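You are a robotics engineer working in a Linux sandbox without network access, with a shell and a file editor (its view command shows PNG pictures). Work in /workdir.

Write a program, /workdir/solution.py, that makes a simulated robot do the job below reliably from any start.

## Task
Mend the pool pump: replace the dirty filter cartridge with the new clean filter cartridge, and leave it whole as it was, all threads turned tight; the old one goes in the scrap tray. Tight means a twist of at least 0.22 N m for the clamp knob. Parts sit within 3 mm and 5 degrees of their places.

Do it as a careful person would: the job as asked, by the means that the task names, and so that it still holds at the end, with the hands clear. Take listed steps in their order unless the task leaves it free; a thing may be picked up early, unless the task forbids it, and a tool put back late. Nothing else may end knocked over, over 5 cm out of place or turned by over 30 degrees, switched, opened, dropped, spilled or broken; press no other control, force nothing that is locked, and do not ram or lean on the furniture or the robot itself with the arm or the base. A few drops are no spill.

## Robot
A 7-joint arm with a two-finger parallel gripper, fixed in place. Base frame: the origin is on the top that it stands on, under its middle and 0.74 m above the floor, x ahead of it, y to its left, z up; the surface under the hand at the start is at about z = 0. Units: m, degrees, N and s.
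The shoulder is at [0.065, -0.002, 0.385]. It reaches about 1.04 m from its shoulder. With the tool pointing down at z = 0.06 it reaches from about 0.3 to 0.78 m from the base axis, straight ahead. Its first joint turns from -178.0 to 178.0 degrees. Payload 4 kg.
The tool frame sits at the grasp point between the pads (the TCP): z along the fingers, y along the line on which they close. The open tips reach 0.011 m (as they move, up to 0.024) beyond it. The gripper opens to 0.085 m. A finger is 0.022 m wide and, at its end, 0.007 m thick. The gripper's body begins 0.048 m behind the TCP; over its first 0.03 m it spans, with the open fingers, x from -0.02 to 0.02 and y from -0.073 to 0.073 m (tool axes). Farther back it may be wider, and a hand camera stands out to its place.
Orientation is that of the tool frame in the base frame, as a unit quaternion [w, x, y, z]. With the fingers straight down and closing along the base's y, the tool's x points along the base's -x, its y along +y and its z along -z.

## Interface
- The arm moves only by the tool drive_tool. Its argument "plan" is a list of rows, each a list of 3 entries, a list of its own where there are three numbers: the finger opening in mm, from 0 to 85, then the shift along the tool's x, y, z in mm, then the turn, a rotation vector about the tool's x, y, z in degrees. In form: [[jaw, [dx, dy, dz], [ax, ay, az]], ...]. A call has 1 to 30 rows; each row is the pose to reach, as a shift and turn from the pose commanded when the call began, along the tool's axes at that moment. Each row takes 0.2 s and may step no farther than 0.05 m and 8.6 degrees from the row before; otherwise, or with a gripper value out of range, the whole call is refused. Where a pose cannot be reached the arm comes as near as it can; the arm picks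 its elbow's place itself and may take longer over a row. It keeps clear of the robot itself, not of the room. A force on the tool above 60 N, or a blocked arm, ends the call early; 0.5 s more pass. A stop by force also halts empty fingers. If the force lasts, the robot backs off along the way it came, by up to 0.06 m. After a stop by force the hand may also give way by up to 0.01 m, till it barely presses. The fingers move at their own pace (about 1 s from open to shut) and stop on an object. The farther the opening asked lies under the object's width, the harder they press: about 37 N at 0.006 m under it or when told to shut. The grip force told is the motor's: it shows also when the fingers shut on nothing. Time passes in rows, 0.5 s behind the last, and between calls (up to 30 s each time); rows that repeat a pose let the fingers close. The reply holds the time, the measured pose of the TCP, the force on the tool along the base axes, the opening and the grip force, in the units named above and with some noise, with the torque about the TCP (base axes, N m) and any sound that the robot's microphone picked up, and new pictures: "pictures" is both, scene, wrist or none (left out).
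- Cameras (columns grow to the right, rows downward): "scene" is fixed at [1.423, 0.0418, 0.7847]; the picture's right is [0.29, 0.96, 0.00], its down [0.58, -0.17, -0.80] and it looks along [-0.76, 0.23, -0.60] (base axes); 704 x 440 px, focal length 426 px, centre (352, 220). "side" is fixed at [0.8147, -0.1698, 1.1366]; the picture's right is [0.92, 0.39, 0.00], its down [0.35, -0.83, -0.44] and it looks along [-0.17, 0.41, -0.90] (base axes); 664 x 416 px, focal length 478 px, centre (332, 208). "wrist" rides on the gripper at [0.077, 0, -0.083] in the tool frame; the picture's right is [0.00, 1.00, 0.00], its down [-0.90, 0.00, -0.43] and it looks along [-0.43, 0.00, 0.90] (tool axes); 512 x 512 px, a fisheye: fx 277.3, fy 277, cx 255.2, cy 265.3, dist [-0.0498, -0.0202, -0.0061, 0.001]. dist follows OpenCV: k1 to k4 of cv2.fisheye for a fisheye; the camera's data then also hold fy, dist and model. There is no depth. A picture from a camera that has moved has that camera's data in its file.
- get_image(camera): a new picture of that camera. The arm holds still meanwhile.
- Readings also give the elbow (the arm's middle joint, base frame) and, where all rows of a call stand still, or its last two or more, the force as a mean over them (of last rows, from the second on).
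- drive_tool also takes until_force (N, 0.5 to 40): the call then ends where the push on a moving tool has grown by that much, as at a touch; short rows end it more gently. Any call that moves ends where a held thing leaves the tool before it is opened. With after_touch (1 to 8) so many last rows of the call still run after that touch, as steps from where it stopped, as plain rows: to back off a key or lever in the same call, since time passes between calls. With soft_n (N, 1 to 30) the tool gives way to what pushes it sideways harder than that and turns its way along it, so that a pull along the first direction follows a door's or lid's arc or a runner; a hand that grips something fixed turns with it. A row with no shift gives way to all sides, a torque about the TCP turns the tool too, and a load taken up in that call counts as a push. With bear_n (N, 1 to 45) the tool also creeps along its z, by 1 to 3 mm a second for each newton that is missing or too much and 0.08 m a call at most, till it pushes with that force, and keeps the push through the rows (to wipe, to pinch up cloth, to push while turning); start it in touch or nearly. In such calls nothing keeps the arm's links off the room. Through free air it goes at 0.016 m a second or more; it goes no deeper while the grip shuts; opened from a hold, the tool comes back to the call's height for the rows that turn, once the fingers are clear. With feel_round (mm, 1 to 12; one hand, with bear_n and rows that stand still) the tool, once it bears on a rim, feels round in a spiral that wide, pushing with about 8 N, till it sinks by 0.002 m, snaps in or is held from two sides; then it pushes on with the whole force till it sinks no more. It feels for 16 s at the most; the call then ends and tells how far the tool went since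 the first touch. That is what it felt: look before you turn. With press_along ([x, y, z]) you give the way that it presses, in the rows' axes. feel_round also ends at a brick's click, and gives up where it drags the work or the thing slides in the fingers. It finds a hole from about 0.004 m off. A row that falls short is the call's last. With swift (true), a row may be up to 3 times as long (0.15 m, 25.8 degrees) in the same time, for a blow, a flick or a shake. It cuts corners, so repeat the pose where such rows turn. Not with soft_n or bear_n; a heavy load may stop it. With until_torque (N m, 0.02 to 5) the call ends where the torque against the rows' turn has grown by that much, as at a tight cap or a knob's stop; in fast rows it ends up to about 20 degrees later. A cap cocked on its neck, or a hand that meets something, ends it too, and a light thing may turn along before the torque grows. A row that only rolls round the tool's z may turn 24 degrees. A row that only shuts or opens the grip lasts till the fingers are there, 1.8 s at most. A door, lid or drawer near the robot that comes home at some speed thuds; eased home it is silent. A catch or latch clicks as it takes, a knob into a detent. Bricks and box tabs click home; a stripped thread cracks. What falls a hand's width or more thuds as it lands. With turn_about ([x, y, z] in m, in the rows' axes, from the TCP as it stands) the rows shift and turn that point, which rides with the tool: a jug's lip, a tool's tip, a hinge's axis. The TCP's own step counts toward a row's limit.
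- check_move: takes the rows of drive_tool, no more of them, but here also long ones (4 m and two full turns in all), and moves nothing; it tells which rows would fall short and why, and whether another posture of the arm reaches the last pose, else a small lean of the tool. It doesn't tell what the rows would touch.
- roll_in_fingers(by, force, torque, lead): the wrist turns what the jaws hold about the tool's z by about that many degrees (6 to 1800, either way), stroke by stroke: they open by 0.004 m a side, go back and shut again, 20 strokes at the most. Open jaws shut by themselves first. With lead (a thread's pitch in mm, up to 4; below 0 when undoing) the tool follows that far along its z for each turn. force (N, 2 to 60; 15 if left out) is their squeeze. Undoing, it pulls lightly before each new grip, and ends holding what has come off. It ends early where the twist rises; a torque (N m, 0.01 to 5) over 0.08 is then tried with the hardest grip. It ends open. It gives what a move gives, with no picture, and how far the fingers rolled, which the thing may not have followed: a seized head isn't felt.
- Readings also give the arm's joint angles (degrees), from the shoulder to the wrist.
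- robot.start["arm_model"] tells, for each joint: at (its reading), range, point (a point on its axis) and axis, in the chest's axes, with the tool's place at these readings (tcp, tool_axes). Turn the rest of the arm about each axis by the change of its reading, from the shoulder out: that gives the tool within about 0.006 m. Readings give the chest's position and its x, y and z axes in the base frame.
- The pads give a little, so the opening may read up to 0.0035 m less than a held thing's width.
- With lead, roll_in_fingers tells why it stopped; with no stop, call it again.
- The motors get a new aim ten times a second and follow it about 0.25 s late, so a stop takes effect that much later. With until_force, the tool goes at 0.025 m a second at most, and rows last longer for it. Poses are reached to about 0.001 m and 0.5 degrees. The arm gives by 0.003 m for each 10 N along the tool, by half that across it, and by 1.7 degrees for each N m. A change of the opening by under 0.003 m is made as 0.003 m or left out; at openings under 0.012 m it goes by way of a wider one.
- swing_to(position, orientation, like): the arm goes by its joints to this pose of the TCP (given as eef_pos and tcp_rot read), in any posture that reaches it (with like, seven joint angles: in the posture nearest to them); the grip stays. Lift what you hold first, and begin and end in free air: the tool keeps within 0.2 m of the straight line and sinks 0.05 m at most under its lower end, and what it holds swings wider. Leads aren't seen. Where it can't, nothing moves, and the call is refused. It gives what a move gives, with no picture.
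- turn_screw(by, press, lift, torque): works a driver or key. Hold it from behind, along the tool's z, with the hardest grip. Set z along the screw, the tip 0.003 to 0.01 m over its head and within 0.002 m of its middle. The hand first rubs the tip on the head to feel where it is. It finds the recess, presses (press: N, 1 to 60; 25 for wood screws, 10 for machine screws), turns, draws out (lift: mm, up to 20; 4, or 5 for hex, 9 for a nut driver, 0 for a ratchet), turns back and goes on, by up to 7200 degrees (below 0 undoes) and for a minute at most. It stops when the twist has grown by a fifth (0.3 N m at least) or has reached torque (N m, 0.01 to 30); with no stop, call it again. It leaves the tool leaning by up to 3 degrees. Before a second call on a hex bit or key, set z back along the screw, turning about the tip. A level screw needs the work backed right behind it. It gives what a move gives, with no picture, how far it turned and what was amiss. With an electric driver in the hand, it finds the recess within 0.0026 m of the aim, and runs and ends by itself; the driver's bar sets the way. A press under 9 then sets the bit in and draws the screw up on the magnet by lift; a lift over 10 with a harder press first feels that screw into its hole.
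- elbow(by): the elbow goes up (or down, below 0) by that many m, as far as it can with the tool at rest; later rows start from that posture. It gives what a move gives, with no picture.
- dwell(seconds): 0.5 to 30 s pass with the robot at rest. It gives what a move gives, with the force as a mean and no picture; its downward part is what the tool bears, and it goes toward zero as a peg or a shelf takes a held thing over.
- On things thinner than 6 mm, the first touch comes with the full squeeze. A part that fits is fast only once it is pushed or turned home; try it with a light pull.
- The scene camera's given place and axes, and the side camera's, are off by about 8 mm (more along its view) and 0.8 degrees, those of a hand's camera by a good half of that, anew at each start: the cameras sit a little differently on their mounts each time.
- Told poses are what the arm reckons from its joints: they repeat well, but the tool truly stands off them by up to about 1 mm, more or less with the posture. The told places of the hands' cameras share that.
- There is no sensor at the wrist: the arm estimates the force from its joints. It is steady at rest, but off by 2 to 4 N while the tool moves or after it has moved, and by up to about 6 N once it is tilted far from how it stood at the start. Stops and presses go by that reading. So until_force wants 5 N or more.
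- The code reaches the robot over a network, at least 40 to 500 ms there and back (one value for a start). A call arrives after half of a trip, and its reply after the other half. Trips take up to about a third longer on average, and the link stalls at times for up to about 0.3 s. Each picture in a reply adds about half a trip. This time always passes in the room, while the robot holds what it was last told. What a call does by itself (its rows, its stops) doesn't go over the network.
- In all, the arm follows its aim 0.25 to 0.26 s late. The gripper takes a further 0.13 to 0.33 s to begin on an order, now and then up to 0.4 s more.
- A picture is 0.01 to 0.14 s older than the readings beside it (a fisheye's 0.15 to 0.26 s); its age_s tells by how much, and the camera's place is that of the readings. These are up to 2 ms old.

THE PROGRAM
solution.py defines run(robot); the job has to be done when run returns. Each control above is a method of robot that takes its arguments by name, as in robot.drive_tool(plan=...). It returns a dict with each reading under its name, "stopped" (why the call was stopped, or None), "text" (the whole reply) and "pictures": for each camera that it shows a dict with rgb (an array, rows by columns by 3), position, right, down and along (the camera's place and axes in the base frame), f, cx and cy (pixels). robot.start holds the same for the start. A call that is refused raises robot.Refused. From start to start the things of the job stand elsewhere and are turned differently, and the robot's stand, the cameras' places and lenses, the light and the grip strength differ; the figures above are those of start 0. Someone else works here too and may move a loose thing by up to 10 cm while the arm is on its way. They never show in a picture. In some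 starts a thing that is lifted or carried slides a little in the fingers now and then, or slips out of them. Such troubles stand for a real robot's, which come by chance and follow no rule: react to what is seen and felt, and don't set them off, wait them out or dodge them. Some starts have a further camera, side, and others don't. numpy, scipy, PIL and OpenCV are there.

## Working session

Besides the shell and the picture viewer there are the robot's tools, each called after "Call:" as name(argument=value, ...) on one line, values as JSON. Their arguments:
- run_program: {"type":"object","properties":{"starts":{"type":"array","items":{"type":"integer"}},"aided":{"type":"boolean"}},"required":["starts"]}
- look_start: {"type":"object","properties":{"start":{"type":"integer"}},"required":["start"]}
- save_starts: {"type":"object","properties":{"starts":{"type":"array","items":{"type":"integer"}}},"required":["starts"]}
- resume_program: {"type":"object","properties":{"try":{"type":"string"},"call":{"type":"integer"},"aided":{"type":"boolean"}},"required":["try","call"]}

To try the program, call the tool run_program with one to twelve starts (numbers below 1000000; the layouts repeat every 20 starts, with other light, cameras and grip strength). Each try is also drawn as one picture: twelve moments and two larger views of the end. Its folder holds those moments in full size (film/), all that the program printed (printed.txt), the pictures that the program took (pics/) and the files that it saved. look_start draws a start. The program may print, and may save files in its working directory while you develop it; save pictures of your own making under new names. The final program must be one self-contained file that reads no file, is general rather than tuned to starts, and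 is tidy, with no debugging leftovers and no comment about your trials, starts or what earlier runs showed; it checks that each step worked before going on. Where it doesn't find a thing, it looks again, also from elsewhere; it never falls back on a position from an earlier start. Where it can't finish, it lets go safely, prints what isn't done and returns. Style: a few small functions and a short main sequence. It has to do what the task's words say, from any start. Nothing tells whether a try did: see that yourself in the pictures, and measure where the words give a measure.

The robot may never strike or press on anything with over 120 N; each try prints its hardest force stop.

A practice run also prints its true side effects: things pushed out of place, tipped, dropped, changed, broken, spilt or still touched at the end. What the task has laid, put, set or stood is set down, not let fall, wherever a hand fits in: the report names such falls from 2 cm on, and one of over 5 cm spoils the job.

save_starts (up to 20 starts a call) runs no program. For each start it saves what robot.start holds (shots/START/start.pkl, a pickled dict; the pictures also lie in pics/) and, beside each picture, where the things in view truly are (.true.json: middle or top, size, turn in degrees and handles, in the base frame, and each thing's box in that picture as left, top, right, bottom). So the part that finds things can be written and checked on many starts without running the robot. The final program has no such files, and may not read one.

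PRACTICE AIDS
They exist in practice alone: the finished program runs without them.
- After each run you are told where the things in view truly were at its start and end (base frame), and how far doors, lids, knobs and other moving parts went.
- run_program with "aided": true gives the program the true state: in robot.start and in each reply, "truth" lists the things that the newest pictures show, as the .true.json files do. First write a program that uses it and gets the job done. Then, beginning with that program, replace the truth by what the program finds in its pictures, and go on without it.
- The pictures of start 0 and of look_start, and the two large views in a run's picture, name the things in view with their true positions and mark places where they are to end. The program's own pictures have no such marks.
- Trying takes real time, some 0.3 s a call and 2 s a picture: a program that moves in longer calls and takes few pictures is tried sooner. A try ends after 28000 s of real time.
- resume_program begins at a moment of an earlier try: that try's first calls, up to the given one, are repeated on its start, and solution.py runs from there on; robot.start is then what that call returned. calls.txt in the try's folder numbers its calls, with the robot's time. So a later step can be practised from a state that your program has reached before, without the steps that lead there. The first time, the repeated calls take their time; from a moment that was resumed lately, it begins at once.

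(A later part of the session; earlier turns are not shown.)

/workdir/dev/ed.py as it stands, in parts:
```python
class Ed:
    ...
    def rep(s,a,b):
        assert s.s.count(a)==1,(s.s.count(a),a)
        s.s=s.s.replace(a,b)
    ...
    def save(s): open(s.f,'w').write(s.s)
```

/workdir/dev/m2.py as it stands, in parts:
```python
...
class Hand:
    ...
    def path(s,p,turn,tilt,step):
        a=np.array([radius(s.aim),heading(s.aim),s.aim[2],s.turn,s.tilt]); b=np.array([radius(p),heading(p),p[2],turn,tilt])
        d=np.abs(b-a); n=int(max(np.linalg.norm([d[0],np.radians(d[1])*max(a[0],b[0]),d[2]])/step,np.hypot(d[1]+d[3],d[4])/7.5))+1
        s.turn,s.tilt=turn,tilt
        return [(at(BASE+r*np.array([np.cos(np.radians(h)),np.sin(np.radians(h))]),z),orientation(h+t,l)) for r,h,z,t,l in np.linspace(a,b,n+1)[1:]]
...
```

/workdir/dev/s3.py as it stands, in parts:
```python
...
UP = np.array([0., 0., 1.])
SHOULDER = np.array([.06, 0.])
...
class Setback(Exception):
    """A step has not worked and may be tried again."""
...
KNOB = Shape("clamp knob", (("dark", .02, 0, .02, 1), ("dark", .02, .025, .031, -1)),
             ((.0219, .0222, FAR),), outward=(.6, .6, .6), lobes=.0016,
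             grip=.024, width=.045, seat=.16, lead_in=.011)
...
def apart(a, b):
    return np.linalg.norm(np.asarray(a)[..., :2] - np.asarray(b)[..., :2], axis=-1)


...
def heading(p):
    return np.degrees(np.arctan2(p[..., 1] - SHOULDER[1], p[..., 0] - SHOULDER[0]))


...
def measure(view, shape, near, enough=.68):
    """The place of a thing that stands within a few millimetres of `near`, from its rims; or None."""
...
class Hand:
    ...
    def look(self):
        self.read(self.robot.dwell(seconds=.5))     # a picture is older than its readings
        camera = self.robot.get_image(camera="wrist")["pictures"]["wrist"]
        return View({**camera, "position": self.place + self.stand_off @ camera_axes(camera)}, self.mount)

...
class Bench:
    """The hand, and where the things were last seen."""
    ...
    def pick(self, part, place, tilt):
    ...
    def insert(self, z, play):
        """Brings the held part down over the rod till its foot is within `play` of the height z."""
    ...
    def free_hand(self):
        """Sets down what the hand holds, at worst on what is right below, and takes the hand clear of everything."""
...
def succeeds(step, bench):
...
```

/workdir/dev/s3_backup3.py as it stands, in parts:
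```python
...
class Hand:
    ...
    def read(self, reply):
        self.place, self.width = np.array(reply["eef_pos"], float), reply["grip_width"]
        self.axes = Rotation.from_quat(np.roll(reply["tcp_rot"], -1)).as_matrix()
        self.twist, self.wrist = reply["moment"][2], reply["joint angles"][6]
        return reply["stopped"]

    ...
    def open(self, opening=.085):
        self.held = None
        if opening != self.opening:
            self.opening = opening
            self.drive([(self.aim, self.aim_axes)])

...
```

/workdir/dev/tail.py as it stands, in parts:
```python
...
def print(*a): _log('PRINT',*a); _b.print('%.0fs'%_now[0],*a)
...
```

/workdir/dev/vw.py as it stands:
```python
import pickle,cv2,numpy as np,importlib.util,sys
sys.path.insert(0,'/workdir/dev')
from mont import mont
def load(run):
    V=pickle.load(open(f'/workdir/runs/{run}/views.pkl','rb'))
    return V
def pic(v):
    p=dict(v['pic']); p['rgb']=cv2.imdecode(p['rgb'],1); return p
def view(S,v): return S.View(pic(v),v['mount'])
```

```bash
cd /workdir && sed -n 480,930p dev/s3.py
```

```text
        way = polar(np.clip(radius(before), .35, .55), heading(before), TRAVEL), at(before, TRAVEL), before
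        self.travel(way[0], np.clip(turn, -170, 170), *lean)
        for place in way[1:]:
            self.reach(place, part)
        if self.go(grasp, step=.005, until_force=6):        # a part that is propped up lies higher
            self.go(self.aim + .005 * UP)
        return way[::-1]

    def touch_down(self, goal, margin=.025):
        """Lowers the tool to the goal till the held part touches; slowly, from where it could."""
        self.go(at(goal, max(goal[2] + margin, self.held.height + .02)), step=.02)
        if not self.go(goal - .012 * UP, step=.004, until_force=6):
            raise Setback(f"the {self.held.name} found nothing to rest on")

    def feel_down(self):
        """Bears on the held part and feels round till it drops into its seat."""
        self.drive([(self.aim, self.aim_axes)] * 3, bear_n=8, feel_round=4, press_along=(-UP @ self.aim_axes).tolist())

    def look(self):
        self.read(self.robot.dwell(seconds=.5))     # a picture is older than its readings
        camera = self.robot.get_image(camera="wrist")["pictures"]["wrist"]
        return View({**camera, "position": self.place + self.stand_off @ camera_axes(camera)}, self.mount)

    def take_hold(self, part, place):
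        """Measures where a part that was just gripped at `place` sits between the fingers."""
        pose, share = fit(self.look(), part, [place], (0, 1))
        self.held, self.hold = part, ((pose[:3] if share > .5 else place) - self.place) @ self.axes

    def held_place(self):
        """Where the held part is, measured anew, as it may have slid down between the fingers."""
        view = self.look()
        place = self.place + self.axes @ self.hold
        pose, share = fit(view, self.held, [place - slide * UP for slide in np.arange(0, .021, .004)], (2,))
        return pose[:3] if share > .3 else place


# ---------------------------------------------------------------- handling

class Bench:
    """The hand, and where the things were last seen."""

    def __init__(self, robot):
        self.robot, self.hand = robot, Hand(robot)
        self.pump, self.places, self.view = None, {}, None
        self.middle = heading(self.hand.place)
        self.idle_twists = []       # what the arm reads as twist at the knob with open fingers

    def look_down_on(self, place, z=TRAVEL):
        """A view from above the place or, where the arm cannot get there, from its usual posture."""
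        r = radius(place)
        stand = polar(max(r - CAMERA_REACH - .005, min(r, .26)), heading(place), z)
        try:
            self.hand.travel(stand, tilt=None if self.hand.held else tilt_for(stand))
        except OutOfReach:
            self.hand.unwind(self.middle)
        self.view = self.hand.look()
        return self.view

    def wide_views(self):
        yield View(self.robot.get_image(camera="scene")["pictures"]["scene"])
        for r, angle in ((.5, 0), (.7, 0), (.5, -30), (.5, 30), (.35, 0)):
            yield self.look_down_on(polar(r, self.middle + angle, 0), SURVEY)

    def guesses(self, shape):
        if shape in self.places:
            yield self.places[shape]
        if shape is not PUMP and shape is not TRAY:
            yield at(self.pump, shape.seat)
        region = (at(SHOULDER, KNOB.seat), .86) if shape is PUMP else (self.pump, .48)
        for view in self.wide_views():
            yield from (place for place in candidates(view, shape, *region, .004)
                        if abs(wrapped(heading(place) - self.middle)) < 70)

    def find(self, shape):
        """The thing's place, measured from above; where it is not as last seen, it is sought from elsewhere."""
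        for guess in self.guesses(shape):
            place = locate(self.look_down_on(guess), shape, guess, .13)
            if place is not None and abs(place[2] - guess[2]) > .01:        # a second look tells its true size
                again = locate(self.look_down_on(place, SURVEY), shape, place, .02)
                place = place if again is not None and abs(again[2] - place[2]) < .008 else None
            if place is not None:
                self.places[shape] = place
                if shape in (BOWL, ROD) or shape.seat and abs(place[2] - shape.seat) < .005:
                    self.pump = at(place, 0)
                return place
        return self.find_fallen(shape)

    def find_lying(self, part, enough):
        for view in self.wide_views():
            lay = locate_lying(view, part, self.pump, self.pump, .6, enough / 2)
            for _ in range(2):
                lay = lay and locate_lying(self.look_down_on(lay[0]), part, self.pump, lay[0], .04, enough)
            if lay:
                return lay
        return None

    def find_fallen(self, part):
        """Seeks a part that is not upright and stands it up; the dirty cartridge need only lie within the tray."""
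        if part is DOME and (hung := locate_hanging(self.look_down_on(self.pump), self.pump)):
            self.unhook_dome(*hung)
        elif part in (DOME, CLEAN) and (lay := self.find_lying(part, .35)):
            self.stand_up(part, *lay)
        elif part is DOME and (lay := self.find_lying(MOUTH_UP, .45)):
            self.tip_dome(*lay)
        elif part is DIRTY and (lay := self.find_lying(part, .35)):
            along, across = np.abs(towards(lay[1] + np.array([0, 90])) @ (lay[0] - self.places[TRAY]))
            if along < .036 and across < .07:
                return self.places[TRAY]
            self.lay_in_tray(*lay)
        else:
            raise Setback(f"the {part.name} is nowhere to be seen")
        raise Setback(f"the {part.name} was not upright")

    def on_pump(self, place):
        return apart(place, self.pump) < .035 and place[2] > .02

    def seated(self, part, place):
        return self.on_pump(place) and abs(place[2] - part.seat) < .005

    def bare_spot(self):
        """A roomy place on the table near the pump, from the last view."""
        places = grid(self.pump, .4, .005)
        bare = self.view.ring_mean("wood", places, 0, .008) > .7
        room = cv2.distanceTransform(bare.astype("u1"), cv2.DIST_L2, 5) * .005
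        score = np.minimum(room, .11) - .2 * apart(places, self.pump) - (np.abs(radius(places) - .47) > .14)
        best = np.unravel_index(score.argmax(), score.shape)
        if room[best] < .06:
            raise Setback("there is no room on the table")
        return places[best]

    def bare_strip(self):
        """A place and a turn at which the hand has the room and the reach to tilt far both ways."""
        view, places, turns = self.look_down_on(self.pump, SURVEY), grid(self.pump, .4, .01), (-70, -50, 50, 70, 90)

        def share(tone, way, length):
            return np.mean([view.sample(tone, places + along * way + across * np.cross(way, UP))
                            for along in np.linspace(-length, length, 15)
                            for across in np.linspace(-.075, .075, 7)], axis=0)

        def merit(way):
            wrists = np.max([radius(places + side * .22 * way) for side in (-1, 1)], axis=0)
            return (wrists < .68) * share("wood", way, .17) - .3 * share("pale", way, .3)

        fits = (radius(places) > .35) & (view.ring_mean("wood", places, 0, .06) > .96)
        aside = ramp(np.abs(heading(places) - self.middle), 25, 60)       # far aside, the elbow may meet a wall
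        score = fits * np.array([merit(towards(heading(places) + turn)) for turn in turns]) - .15 * aside
        turn, *best = np.unravel_index(score.argmax(), score.shape)
        if score.max() < .75:
            raise Setback("there is no room on the table")
        return places[tuple(best)], turns[turn]

    def clear_turn(self, grasp, turns=(0, 45, -45, 90, -90, 135, -135)):
        """The least of the turns that keeps the fingers and the camera over bare table at this grasp point."""
        corners = np.array([[(0, -.07, 0), (0, .07, 0)] + [(x, y, -.07) for x in (.08, .12) for y in (-.03, .03)]])

        def merit(turn):
            points = grasp + corners @ tool_axes(heading(grasp) + turn, 0).T
            return self.view.sample("wood", points).mean() - abs(turn) / 1000

        return max(turns, key=merit)

    def pick(self, part, place, tilt):
        hand, grasp = self.hand, place + part.grip * UP
        hand.open()
        hand.travel(at(place, TRAVEL), 0 if tilt or self.on_pump(place) else self.clear_turn(grasp), tilt)
        hand.go(at(place, grasp[2] + .06), step=.025)
        for look in range(3):
            place = measure(hand.look(), part, place, enough=.5)
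            if place is None or apart(place, hand.place) > .012:
                raise Setback(f"the {part.name} has moved")
            if look and apart(place, hand.place) < .003:
                break
            hand.reach(place + part.grip * UP, part)
        hand.close(part)
        hand.take_hold(part, place)
        hand.go(hand.aim + .03 * UP, step=.008)

    def lower(self, goal, turn=0., lead_in=0.):
        """Brings the held part down on the goal till it touches; how far it then still is above it."""
        hand = self.hand
        hand.travel(at(goal, TRAVEL), turn)
        hand.touch_down(goal - hand.axes @ hand.hold, lead_in + .025)
        return hand.held_place()[2] - goal[2]

    def let_go(self, place):
        self.places[self.hand.held] = place
        self.hand.open(self.hand.held.width + .025)
        self.hand.rise()

    def set_down(self, goal):
        hand = self.hand
        if self.lower(goal, 0 if hand.tilt or goal[2] else self.clear_turn(goal + hand.held.grip * UP)) > .006:
            raise Setback(f"the {hand.held.name} met something on the way down")
        self.let_go(goal)

    def turn_along(self, grasp, way):
        return self.clear_turn(grasp, wrapped(way - heading(grasp) + np.array([0, 180])))

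    def pick_lying(self, part, middle, way):
        """Lifts a lying part, the camera over its foot; how far from its top end. A cartridge's ends are alike."""
        hand, from_top = self.hand, .008 if part is DOME else part.height / 2
        grasp = middle + (part.height / 2 - from_top) * towards(way) + .004 * UP
        hand.open(part.width + .02)
        if part is DOME:
            way_back = hand.reach_leaning(grasp, part, wrapped(way + 180 - heading(grasp)), -6, 36)
        else:
            way_back = hand.reach_leaning(grasp, part, self.turn_along(grasp, way))
        hand.close(part)
        hand.held, hand.hold = part, np.array([0, 0, grasp[2]])
        for place in way_back:
            hand.go(place, step=.02)
        return from_top

    def lay_in_tray(self, middle, way):
        hand, tray = self.hand, self.places[TRAY]
        self.pick_lying(DIRTY, middle, way)
        hand.travel(at(tray, TRAVEL), 90, cant=-tilt_for(tray))
        hand.touch_down(at(tray, TRAY_FLOOR + DIRTY.girth + .004))
        self.let_go(tray)

    def stand_up(self, part, middle, way):
        """Lays the part on a bare strip, grips its top end at a slant and stands it up with a quarter turn."""
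        hand, (spot, turn) = self.hand, self.bare_strip()
        self.places[part], azimuth = spot, heading(spot) + turn
        laid = spot + self.pick_lying(part, middle, way) * towards(azimuth)
        hand.travel(at(laid, TRAVEL), azimuth - heading(laid))
        hand.touch_down(at(laid, part.girth + .004))
        hand.open(part.width + .016)
        if hand.place[2] > part.girth + .02:
            raise Setback(f"the {part.name} has swung down between the fingers")
        hand.go(at(spot, part.girth + .001), turn, 45.)
        hand.close(part)
        hand.held = part
        hand.to_height(part.height + .045)
        hand.go(hand.aim, tilt=-45.)
        hand.touch_down(at(spot, part.height), .04)
        self.let_go(spot)

    def unhook_dome(self, foot, way, lean):
        """Grips the leaning dome with half its lean, and stands it on the table with the other half."""
        hand, spot = self.hand, self.bare_spot()
        grasp = foot + (DOME.grip + .002) * Rotation.from_euler("ZY", [way, lean], degrees=True).apply(UP)
        turn = wrapped(way - heading(grasp))
        turn, tilt = (turn, -lean / 2) if abs(turn) < 90 else (wrapped(turn + 180), lean / 2)
        hand.open()
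        hand.travel(at(grasp, TRAVEL), turn, tilt)
        hand.go(grasp + .04 * UP)
        hand.reach(grasp, DOME)
        hand.close(DOME)
        hand.held, hand.hold = DOME, (foot - hand.place) @ hand.axes
        hand.to_height(TRAVEL, .01)
        hand.go(hand.aim, tilt=-tilt)
        self.set_down(spot)

    def tip_dome(self, middle, way):
        """Strokes over a dome that rests mouth up, from its neck on, so that it comes to lie on its side."""
        hand, start = self.hand, at(middle, .13) + .045 * towards(way)
        hand.open(.04)
        hand.reach_leaning(start, DOME, self.turn_along(start, way))
        hand.go(start - .075 * towards(way), step=.004, until_force=6)

    def insert(self, z, play):
        """Brings the held part down over the rod till its foot is within `play` of the height z."""
        hand = self.hand
        gap = self.lower(at(self.pump, z), lead_in=hand.held.lead_in)
        for _ in range(2):
            if gap > play:
                hand.feel_down()
                gap = hand.held_place()[2] - z
        if gap > play:
            raise Setback(f"the {hand.held.name} does not go home")

    def grip_knob(self, z, turn):
        """Grips the knob on the pump, its foot at z, with the hand so turned."""
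        hand = self.hand
        hand.open(KNOB.width + .016)
        hand.roll(turn)
        if hand.go(at(self.pump, z + KNOB.grip), tilt=0., step=.005, until_force=12):
            raise Setback("the fingers met something on the way to the knob")
        self.idle_twists.append(hand.twist)
        hand.close(KNOB)

    def put_aside(self):
        """Sets the held part down where it stood on the table, or else on a bare spot."""
        spot = self.places[self.hand.held]
        if spot[2] > .02:
            self.look_down_on(self.pump, SURVEY)
            spot = self.bare_spot()
        self.set_down(spot)

    def free_hand(self):
        """Sets down what the hand holds, at worst on what is right below, and takes the hand clear of everything."""
        hand = self.hand
        for set_down in (self.put_aside, self.put_aside, lambda: hand.to_height(.02, .004, until_force=6)):
            try:
                if hand.held:
                    set_down()
                hand.open()
                return hand.unwind(self.middle)
            except (Setback, self.robot.Refused) as setback:
                print(f"While freeing the hand: {setback}.")


# ---------------------------------------------------------------- the job
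# A step returns True once it sees that its work is done; till then it does that work and is called again.

def find_pump(bench):
    hand, knob = bench.hand, bench.find(PUMP)
    views = [bench.view]
    for turn, z, back in ((0, SURVEY, 1), (-110, .225, 1), (0, .225, 1), (110, .225, 1), (0, .225, 0)):
        hand.go(at(knob, z) - back * CAMERA_REACH * towards(heading(knob) + turn), turn, 0.)
        views.append(hand.look())
    hand.mount, knob = mount_error(views, at(knob, KNOB.seat))
    bench.pump, bench.middle = at(knob, 0), heading(knob)
    return True


def remove_knob(bench):
    hand, place = bench.hand, bench.find(KNOB)
    if not bench.on_pump(place):
        return True
    spot = bench.bare_spot()
    hand.go(at(place, .225))
    for turned in np.arange(STROKE, 1.6 * THREAD, STROKE):
        bench.grip_knob(np.interp(turned - STROKE, (0, THREAD), (KNOB.seat, ON_THREAD)), -STROKE / 2)
        hand.roll(STROKE / 2)
        if turned > THREAD and knob_comes_off(hand):
            hand.take_hold(KNOB, hand.place - KNOB.grip * UP)
            return bench.set_down(spot)
    raise Setback("the knob does not come off")


def knob_comes_off(hand):
    """Pulls lightly at the gripped knob; where it does not follow, the hand goes back."""
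    gripped = hand.aim
    hand.go(gripped + .012 * UP, step=.002, until_force=5)
    if hand.place[2] > gripped[2] + .006:
        return True
    hand.go(gripped)
    return False


def remove_dome(bench):
    place = bench.find(DOME)
    if not bench.on_pump(place):
        return True
    spot = bench.bare_spot()
    bench.pick(DOME, place, 0.)
    bench.set_down(spot)


def scrap_dirty_cartridge(bench):
    tray = bench.find(TRAY)
    place = bench.find(DIRTY)
    if apart(place, tray) < .05 and place[2] < .02:
        return True
    bench.pick(DIRTY, place, tilt_for(place, tray))
    bench.set_down(at(tray, TRAY_FLOOR))


def fit_part(bench, part):
    place = bench.find(part)
    if bench.seated(part, place):
        return True
    if not bench.on_pump(place):
        bench.find(BOWL)
    bench.pick(part, place, tilt_for(place))
    bench.insert(part.seat, .004)
    bench.let_go(at(bench.pump, part.seat))


def start_knob(bench):
    hand, place = bench.hand, bench.find(KNOB)
    if bench.on_pump(place):
        return True
    bench.find(ROD)
    bench.pick(KNOB, place, tilt_for(place))
    bench.insert(ON_THREAD, .0018)
    hand.held, bench.places[KNOB] = None, at(bench.pump, ON_THREAD)
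    hand.go(hand.aim - .001 * UP)
    hand.roll(-STROKE / 2)
    hand.open()


def tighten_knob(bench):
    hand, place = bench.hand, bench.find(KNOB)
    if not bench.on_pump(place):
        return start_knob(bench)
    bench.pump = at(place, 0)
    hand.go(at(place, .225))
    for _ in range(14):
        bench.grip_knob(KNOB.seat + .001, STROKE / 2)
        if hand.roll(-STROKE / 2, until_torque=.35) and knob_withstands(bench):
            return knob_is_down(bench)
    raise Setback("the knob does not get tight")


def knob_withstands(bench):
    """Turns the knob on by small steps; True once it has withstood the twist over the last three of them."""
    hand, twists = bench.hand, [0., 0.]
    bench.grip_knob(KNOB.seat + .001, 30)
    for turn in range(26, -30, -4):
        hand.roll(turn)
        twists.append(hand.twist - np.mean(bench.idle_twists[-8:]))
        if min(twists[-1], np.mean(twists[-3:])) >= TIGHT:
            print(f"The knob withstands {np.mean(twists[-3:]):.2f} N m.")
            return True
    return False


def knob_is_down(bench):
    """Whether the knob sits on the dome: its height follows from a slanted view and one from above."""
    bench.hand.open(KNOB.width + .016)
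    slanted = bench.hand.look()
    bench.places[KNOB] = at(bench.pump, KNOB.seat)
    pose, share = fit(slanted, KNOB, [bench.find(KNOB)], (2,))
    return share > .5 and abs(pose[2] - KNOB.seat) < .002


STEPS = (("find the pump", find_pump),
         ("unscrew the clamp knob", remove_knob),
         ("take the dome off", remove_dome),
         ("put the dirty cartridge in the scrap tray", scrap_dirty_cartridge),
         ("fit the clean cartridge", lambda bench: fit_part(bench, CLEAN)),
         ("put the dome back", lambda bench: fit_part(bench, DOME)),
         ("set the knob on its thread", start_knob),
         ("turn the knob tight", tighten_knob))


def succeeds(step, bench):
    for _ in range(TRIES):
        try:
            if step(bench):
                return True
        except (Setback, bench.robot.Refused) as setback:
            print(f"Setback: {setback}.")
            bench.free_hand()
    return False


def run(robot):
    bench = Bench(robot)
    for number, (_, step) in enumerate(STEPS):
        if not succeeds(step, bench):
            print("Not done: " + "; ".join(words for words, _ in STEPS[number:]) + ".")
            break
    else:
        print("The clean cartridge is in, the knob is tight and the dirty cartridge is in the tray.")
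    bench.free_hand()
```

```bash
cd /workdir && cat dev/h10.py; echo ------; cat dev/tail.py; echo -----; cat dev/rp.py; echo ----; cat dev/ed.py; ls; ls dev
```

```text
def _truth(b,name):
    for _ in range(2):
        T=[t for t in b.robot.get_image(camera='scene')['truth']+b.robot.get_image(camera='wrist')['truth'] if t['name']==name]
        if T: return {k:T[0].get(k) for k in('centre','tilt')}
for _n in('bare_strip','stand_up','tip_dome','find_lying'): _wrap(Bench,_n)
_wrap(globals(),'locate_lying'); _wrap(globals(),'lean_for')
_go=Hand.go
def _g(s,goal,*a,**k):
    try: return _go(s,goal,*a,**k)
    finally:
        if abs(s.tilt)+abs(s.cant)>2: _log('  go',_f(goal),'turn %.0f tilt %.0f cant %.0f'%(s.turn,s.tilt,s.cant),'err',_f(s.place-goal),s.J,'w %.1f'%(s.width*1e3))
Hand.go=_g
_r0=Hand.read
def _r1(s,o): s.J=o['joint angles']; return _r0(s,o)
Hand.read=_r1
TRIES=5
_S={0:([-1.1,-2.5,-1.7,-1.5,-9.6,-7.1],[500.2,274.8,0]),10:([-1.2,-.5,4.4,-3.3,2.6,1.9],[229.8,477.5,0]),12:([-3.2,-1.4,-1.2,-2.5,-7.1,.3],[513.,-123.9,0]),18:([-.3,-1.8,3.2,5.9,1.9,3.2],[548.1,-158.9,0])}
def _run(robot):
    b=Bench(robot); m,p=_S[_WHICH]; b.hand.mount=np.array(m)/1e3; b.pump=np.array(p)/1e3; b.middle=heading(b.pump); b.free_hand()
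    if _WHICH in(0,10): print(succeeds(lambda b:fit_part(b,CLEAN),b),_truth(b,'clean filter cartridge'))
    else: print(succeeds(scrap_dirty_cartridge,b),_truth(b,'dirty filter cartridge'))
    b.free_hand()
------


# ---- practice-only tracing
import builtins as _b, pickle as _pk, traceback as _tb, time as _time
_T=[]; _V=[]; _now=[0.]
def _f(x):
    if isinstance(x,Shape): return x.name
    if isinstance(x,View): return 'v%s'%getattr(x,'n','')
    if isinstance(x,np.ndarray): return np.array2string(x*1000 if x.size<=6 else x.ravel()[:1],precision=1,suppress_small=True,separator=' ')
    if isinstance(x,(list,tuple)): return '('+','.join(map(_f,x))+')'
    if isinstance(x,float): return '%.4g'%x
    if isinstance(x,(Hand,Bench)): return ''
    return str(x)
def _log(*a): _T.append('%6.1f '%_now[0]+' '.join(map(str,a)))
def print(*a): _log('PRINT',*a); _b.print('%.0fs'%_now[0],*a)
def _wrap(o,n,extra=None):
    g=o[n] if isinstance(o,dict) else getattr(o,n)
    def w(*a,**k):
        r=g(*a,**k); _log(n,*map(_f,a),k or '','->',_f(r),extra(a) if extra else ''); return r
    if isinstance(o,dict): o[n]=w
    else: setattr(o,n,w)
for _n in ('locate','measure','mount_error'): _wrap(globals(),_n)
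_fit=fit
def fit(v,s,st,fr):
    r=_fit(v,s,st,fr); _log('   fit',_f(v),s.name,fr,_f(r[0][:3]),'%.2f'%r[1]); return r
for _n in ('bare_spot','clear_turn','lower'): _wrap(Bench,_n)
_wrap(Hand,'roll',lambda a:'turn %.0f Mz %.2f'%(a[0].turn,a[0].twist))
_wrap(Hand,'open',lambda a:'w %.1f Mz %.2f'%(a[0].width*1e3,a[0].twist))
_wrap(Hand,'take_hold',lambda a:_f(a[0].hold)); _wrap(Hand,'feel_down',lambda a:_f(a[0].place))
_wrap(Hand,'held_place',lambda a:'slide '+_f(a[0].place+a[0].axes@a[0].hold)+' err '+_f(a[0].place-a[0].aim))
_read=Hand.read
def _r(s,o):
    _now[0]=o['time']
    if o['stopped']: _log('STOP',o['stopped'][:70],o['eef_pos'],o['ft_force'])
    for l in o['text'].split('\n'):
        if any(w in l for w in('thud','click','crack','sound')): _log('SOUND',l)
    return _read(s,o)
Hand.read=_r
_vi=View.__init__
def _v(s,p,m=np.zeros(6)):
    _vi(s,p,m); s.n=len(_V); _V.append(dict(pic={**p,'rgb':cv2.imencode('.png',p['rgb'])[1]},mount=m,t=_now[0]))
View.__init__=_v
_suc=succeeds
def succeeds(step,bench): _log('==== STEP',step.__name__); return _suc(step,bench)
_run=run
def run(robot):
    try: _run(robot)
    except Exception: print(_tb.format_exc())
    _b.print('end %.0fs'%_now[0],'feels',sum('feel_down' in l for l in _T))
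    open('trace.txt','w').write('\n'.join(_T)); _pk.dump(_V,open('views.pkl','wb'))
-----
import sys,json,glob; sys.path.insert(0,'/workdir/dev')
from vw import *
def rpic(run,n):
    d=json.load(open(f'/workdir/runs/{run}/pics/{n:03d}_wrist.json')); d['position']=np.array(d['position'])
    d['rgb']=cv2.imread(f'/workdir/runs/{run}/pics/{n:03d}_wrist.png')[...,::-1].copy(); return d
def nums(run): return [int(f[-13:-10]) for f in sorted(glob.glob(f'/workdir/runs/{run}/pics/*_wrist.png'))]
def mount(S,run,pump):
    N=nums(run); N=[n for n in N if n>3][:6]
    return S.mount_error([S.View(rpic(run,n)) for n in N],S.at(pump,S.KNOB.seat))
----
class Ed:
    def __init__(s,f): s.f=f; s.s=open(f).read()
    def rep(s,a,b):
        assert s.s.count(a)==1,(s.s.count(a),a)
        s.s=s.s.replace(a,b)
    def between(s,a,b,new):
        assert s.s.count(a)==1,(s.s.count(a),a)
        i=s.s.index(a); j=s.s.index(b,i); s.s=s.s[:i]+new+s.s[j:]
    def save(s): open(s.f,'w').write(s.s)
dev
pics
runs
shots
solution.py
start0
v
an1.py
ba.py
cam.py
col.py
e1.py
e2.py
e3.py
e4.py
e5.py
ed.py
ev1.py
ev2.py
ev3.py
ev4.py
ev5.py
ev6.py
ev7.py
h1.py
h10.py
h2.py
h3.py
h4.py
h5.py
h6.py
h7.py
h8.py
h9.py
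hg.py
lib.py
ly.py
m1.py
m2.py
mont.py
mont2.py
ov.py
rp.py
s1.py
s2.py
s2_backup.py
s2_old.py
s3.py
s3_backup.py
s3_backup2.py
s3_backup3.py
t1.py
tail.py
vis.py
vis0.py
vw.py
```

```bash
cd /workdir && python - <<'E'
import sys; sys.path.insert(0,'dev')
from ed import Ed
e=Ed('dev/s3.py')
e.rep('''        self.idle_twists = []       # what the arm reads as twist at the knob with open fingers
''','''        self.idle_twists = []       # what the arm reads as twist at the knob with open fingers
        self.missed = SHOULDER      # where a close look last failed to show a part
''')
e.rep('''    def pick(self, part, place, tilt):
        hand, grasp = self.hand, place + part.grip * UP
''','''    def pick(self, part, place, tilt):
        """Lifts a part. A close look can miss it against a dark ground: then it must be found there once more."""
        hand, grasp, found_again = self.hand, place + part.grip * UP, apart(place, self.missed) < .004
''')
e.rep('''            place = measure(hand.look(), part, place, enough=.5)
            if place is None or apart(place, hand.place) > .012:
                raise Setback(f"the {part.name} has moved")
''','''            seen = measure(hand.look(), part, place, enough=.5)
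            if seen is not None and apart(seen, hand.place) < .012:
                place = seen
            elif not found_again:
                self.missed = place
                raise Setback(f"the {part.name} is not seen where it was")
''')
e.save()
E
cat > dev/h11.py <<'E'

def _run(robot):
    b=Bench(robot); b.hand.mount=np.array([-.92,4.54,9.57,-2.89,-5.12,9.9])/1e3; b.pump=np.array([.2659,.5124,0]); b.middle=heading(b.pump)
    b.places[KNOB]=np.array([.347,.453,0]); b.free_hand()
    print(succeeds(start_knob,b)); print(succeeds(tighten_knob,b))
    b.free_hand()
E
cat dev/s3.py dev/tail.py dev/h11.py > solution.py; awk 'length>120' dev/s3.py; sed -n 270,300p runs/041_start63/calls.txt | cut -c1-150
```

```text
270 466.8 s drive_tool
271 467.9 s dwell
272 468.1 s get_image
273 471.5 s drive_tool
274 472.7 s dwell
275 472.8 s get_image
276 476.5 s drive_tool
277 480.0 s drive_tool
278 480.9 s swing_to
279 482.6 s drive_tool
280 483.9 s dwell
281 484.1 s get_image
282 485.5 s drive_tool
283 486.7 s dwell
284 486.8 s get_image
285 490.4 s drive_tool
286 493.2 s drive_tool
287 494.3 s dwell
288 494.5 s get_image
289 497.9 s drive_tool
290 499.1 s dwell
291 499.3 s get_image
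292 502.8 s drive_tool
293 506.3 s drive_tool
294 507.2 s swing_to
295 508.8 s drive_tool
296 510.0 s dwell
297 510.2 s get_image
298 511.6 s drive_tool
299 512.8 s dwell
300 513.0 s get_image
```

Call:
resume_program(try="041_start63", call=278, aided=true)

```text
start 63: the program ran to its end; ended at 727 s after 133 calls; force stops 0; side effects: none; picture: runs/042_start63/film.png
truly, at the start (base frame, m): clean filter cartridge middle [0.535, 0.614, 0.048], turned -133.0 degrees; filter dome middle [0.265, 0.513, 0.103], turned 45.0 degrees; clamp knob middle [0.265, 0.513, 0.172], turned 45.0 degrees; dirty filter cartridge middle [0.265, 0.513, 0.078], turned 45.0 degrees; scrap dish top [0.081, 0.329, 0.004], turned 45.0 degrees; scrap tray middle [0.081, 0.329, 0.018], turned 45.0 degrees; rubber duck middle [-0.346, 0.389, 0.038], turned 5.0 degrees
truly, at the end (base frame, m): clean filter cartridge middle [0.266, 0.513, 0.078], turned -117.0 degrees; filter dome middle [0.264, 0.513, 0.103], turned 45.0 degrees; clamp knob middle [0.265, 0.513, 0.172], turned 46.0 degrees; dirty filter cartridge middle [0.088, 0.326, 0.052], turned 65.0 degrees; scrap dish top [0.081, 0.329, 0.004], turned 45.0 degrees; pool pump middle [0.303, 0.55, 0.086], turned 45.0 degrees; scrap tray middle [0.081, 0.329, 0.018], turned 45.0 degrees
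501s Setback: the clamp knob is not seen where it was.
570s True
713s The knob withstands 0.51 N m.
721s True
end 727s feels 1
```

View /workdir/runs/042_start63/film.png

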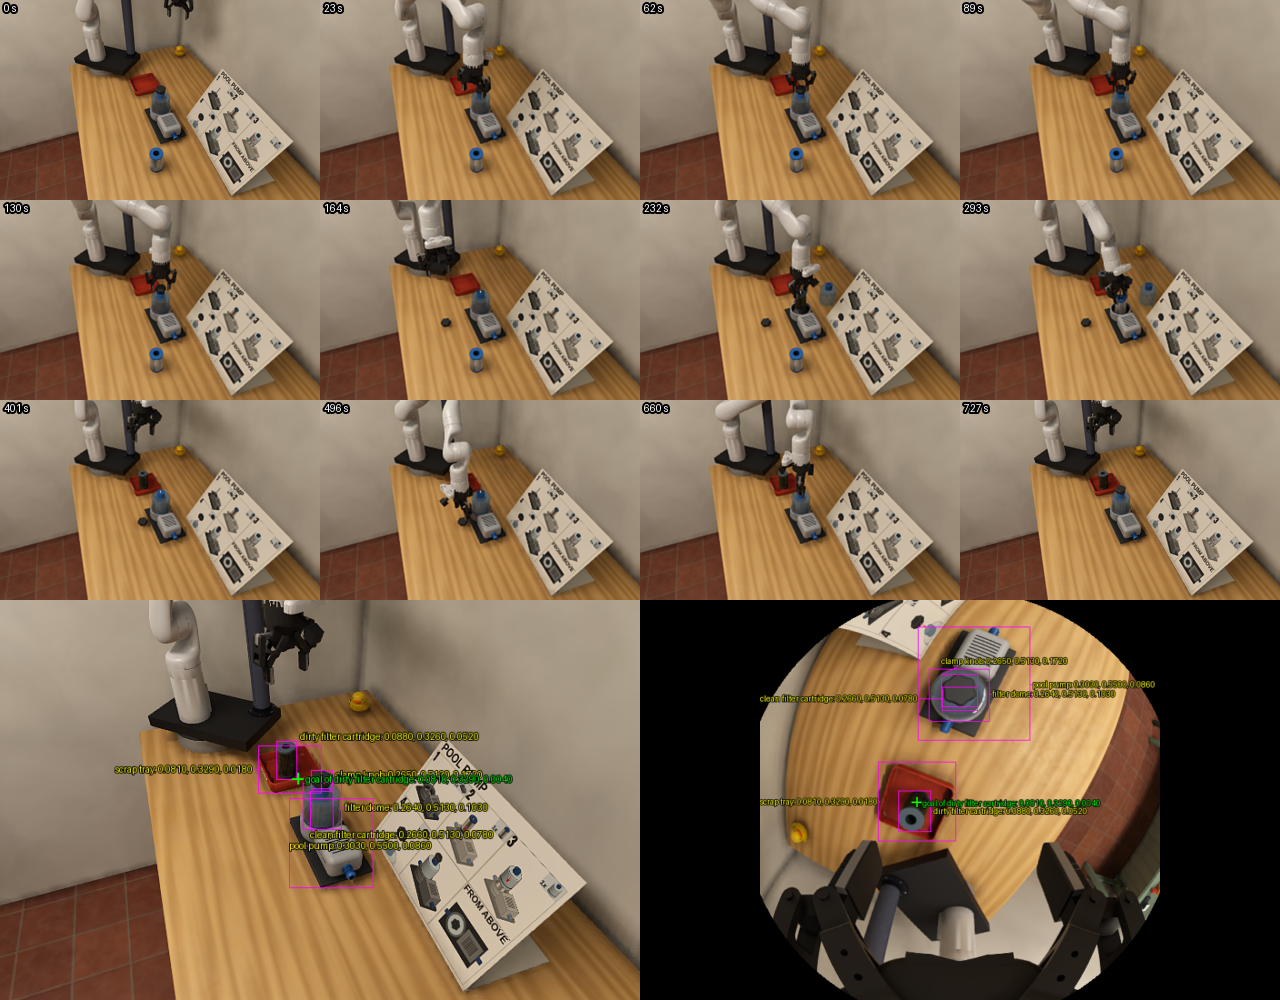

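```bash
cd /workdir; grep -v "^ *[0-9.]* *\(roll\|open\)" runs/042_start63/trace.txt | cut -c1-170 | head -70; cp dev/s3.py solution.py; cp dev/s3.py dev/s3_backup4.py; diff dev/s3_backup3.py solution.py; python -c "import ast;ast.parse(open('solution.py').read())"
```

```text
 483.1 ==== STEP start_knob
 485.8    fit v0 clamp knob (0, 1) [347.4 452.7   0. ] 0.91
 485.8 measure v0 clamp knob [347. 453.   0.]  -> [347.4 452.7   0. ] 
 485.8 locate v0 clamp knob [347. 453.   0.] 0.13  -> [347.4 452.7   0. ] 
 488.6    fit v1 pump's rod (0, 1) [265.7 512.4   0. ] 1.00
 488.6 measure v1 pump's rod [265.9 512.4   0. ]  -> [265.7 512.4   0. ] 
 488.6 locate v1 pump's rod [265.9 512.4   0. ] 0.13  -> [265.7 512.4   0. ] 
 488.6 clear_turn  [347.4 452.7  24. ]  -> -90 
 496.2    fit v2 clamp knob (0, 1) [345.7 452.5   0. ] 0.91
 496.2 measure v2 clamp knob [347.4 452.7   0. ] {'enough': 0.5} -> [345.7 452.5   0. ] 
 501.0    fit v3 clamp knob (0, 1) [346.1 452.6   0. ] 0.37
 501.0    fit v3 clamp knob (0, 1, 2) [346.9 452.1   1.1] 0.40
 501.0 measure v3 clamp knob [345.7 452.5   0. ] {'enough': 0.5} -> None 
 501.0 PRINT Setback: the clamp knob is not seen where it was.
 512.0    fit v4 clamp knob (0, 1) [347.3 452.6   0. ] 0.84
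 512.0 measure v4 clamp knob [347.4 452.7   0. ]  -> [347.3 452.6   0. ] 
 512.0 locate v4 clamp knob [347.4 452.7   0. ] 0.13  -> [347.3 452.6   0. ] 
 514.9    fit v5 pump's rod (0, 1) [265.6 512.5   0. ] 1.00
 514.9 measure v5 pump's rod [265.7 512.4   0. ]  -> [265.6 512.5   0. ] 
 514.9 locate v5 pump's rod [265.7 512.4   0. ] 0.13  -> [265.6 512.5   0. ] 
 514.9 clear_turn  [347.3 452.6  24. ]  -> -90 
 522.6    fit v6 clamp knob (0, 1) [345.8 452.3   0. ] 0.91
 522.6 measure v6 clamp knob [347.3 452.6   0. ] {'enough': 0.5} -> [345.8 452.3   0. ] 
 527.3    fit v7 clamp knob (0, 1) [345.8 453.1   0. ] 0.37
 527.3    fit v7 clamp knob (0, 1, 2) [347. 452.   1.] 0.41
 527.3 measure v7 clamp knob [345.8 452.3   0. ] {'enough': 0.5} -> None 
 530.7    fit v8 clamp knob (0, 1) [343.8 455.6   0. ] 0.22
 530.7 take_hold  clamp knob [345.8 452.3   0. ]  -> None [ 0.1 -1.3 24. ]
 543.5 STOP stopped in row 11: the force on the tool changed by as much as was ask [0.2668, 0.5124, 0.1951] [-1.0, 0.8, 2.6]
 544.7    fit v9 clamp knob (2,) [265.7 513.  169.9] 0.37
 544.7 held_place   -> [265.7 513.  169.9] slide [265.7 513.  171.1] err [0.1 0.1 0. ]
 544.7 lower  [265.6 512.5 167.5] {'lead_in': 0.011} -> 0.002426 
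 556.0 STOP stopped in row 3: it sank and bears again, or is held from two sides;  [0.2647, 0.5121, 0.1911] [0.0, 1.7, 2.0]
 556.0 feel_down   -> None [264.7 512.1 191.1]
 557.2    fit v10 clamp knob (2,) [263.7 512.5 165.7] 0.32
 557.2 held_place   -> [263.7 512.5 165.7] slide [263.7 512.5 167.1] err [0. 0. 0.]
 570.0    fit v11 clamp knob (0, 1) [265.8 512.2 167.5] 1.00
 570.0 measure v11 clamp knob [263.6 508.5 167.5]  -> [265.8 512.2 167.5] 
 570.0 locate v11 clamp knob [265.6 512.5 167.5] 0.13  -> [265.8 512.2 167.5] 
 570.0 PRINT True
 570.0 ==== STEP tighten_knob
 572.4    fit v12 clamp knob (0, 1) [265.8 512.2 167.5] 1.00
 572.4 measure v12 clamp knob [263.8 508.2 167.5]  -> [265.8 512.2 167.5] 
 572.4 locate v12 clamp knob [265.8 512.2 167.5] 0.13  -> [265.8 512.2 167.5] 
 630.4 STOP stopped in row 5: the torque grew by the amount asked; the commanded p [0.2649, 0.5126, 0.1855] [-0.3, 1.1, 2.4]
 702.5 STOP stopped in row 9: the torque grew by the amount asked; the commanded p [0.2637, 0.5124, 0.1844] [-0.4, -2.4, 4.7]
 712.7 PRINT The knob withstands 0.51 N m.
 720.7    fit v14 clamp knob (0, 1) [266.3 512.2 160. ] 1.00
 720.7 measure v14 clamp knob [265.8 510.2 160. ]  -> [266.3 512.2 160. ] 
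 720.7 locate v14 clamp knob [265.8 512.2 160. ] 0.13  -> [266.3 512.2 160. ] 
 720.7    fit v13 clamp knob (2,) [266.3 512.2 160.5] 1.00
 720.7 PRINT True
525a526
>         self.missed = SHOULDER      # where a close look last failed to show a part
642c643,644
<         hand, grasp = self.hand, place + part.grip * UP
---
>         """Lifts a part. A close look can miss it against a dark ground: then it must be found there once more."""
>         hand, grasp, found_again = self.hand, place + part.grip * UP, apart(place, self.missed) < .004
647,649c649,654
<             place = measure(hand.look(), part, place, enough=.5)
<             if place is None or apart(place, hand.place) > .012:
<                 raise Setback(f"the {part.name} has moved")
---
>             seen = measure(hand.look(), part, place, enough=.5)
>             if seen is not None and apart(seen, hand.place) < .012:
>                 place = seen
>             elif not found_again:
>                 self.missed = place
>                 raise Setback(f"the {part.name} is not seen where it was")
```

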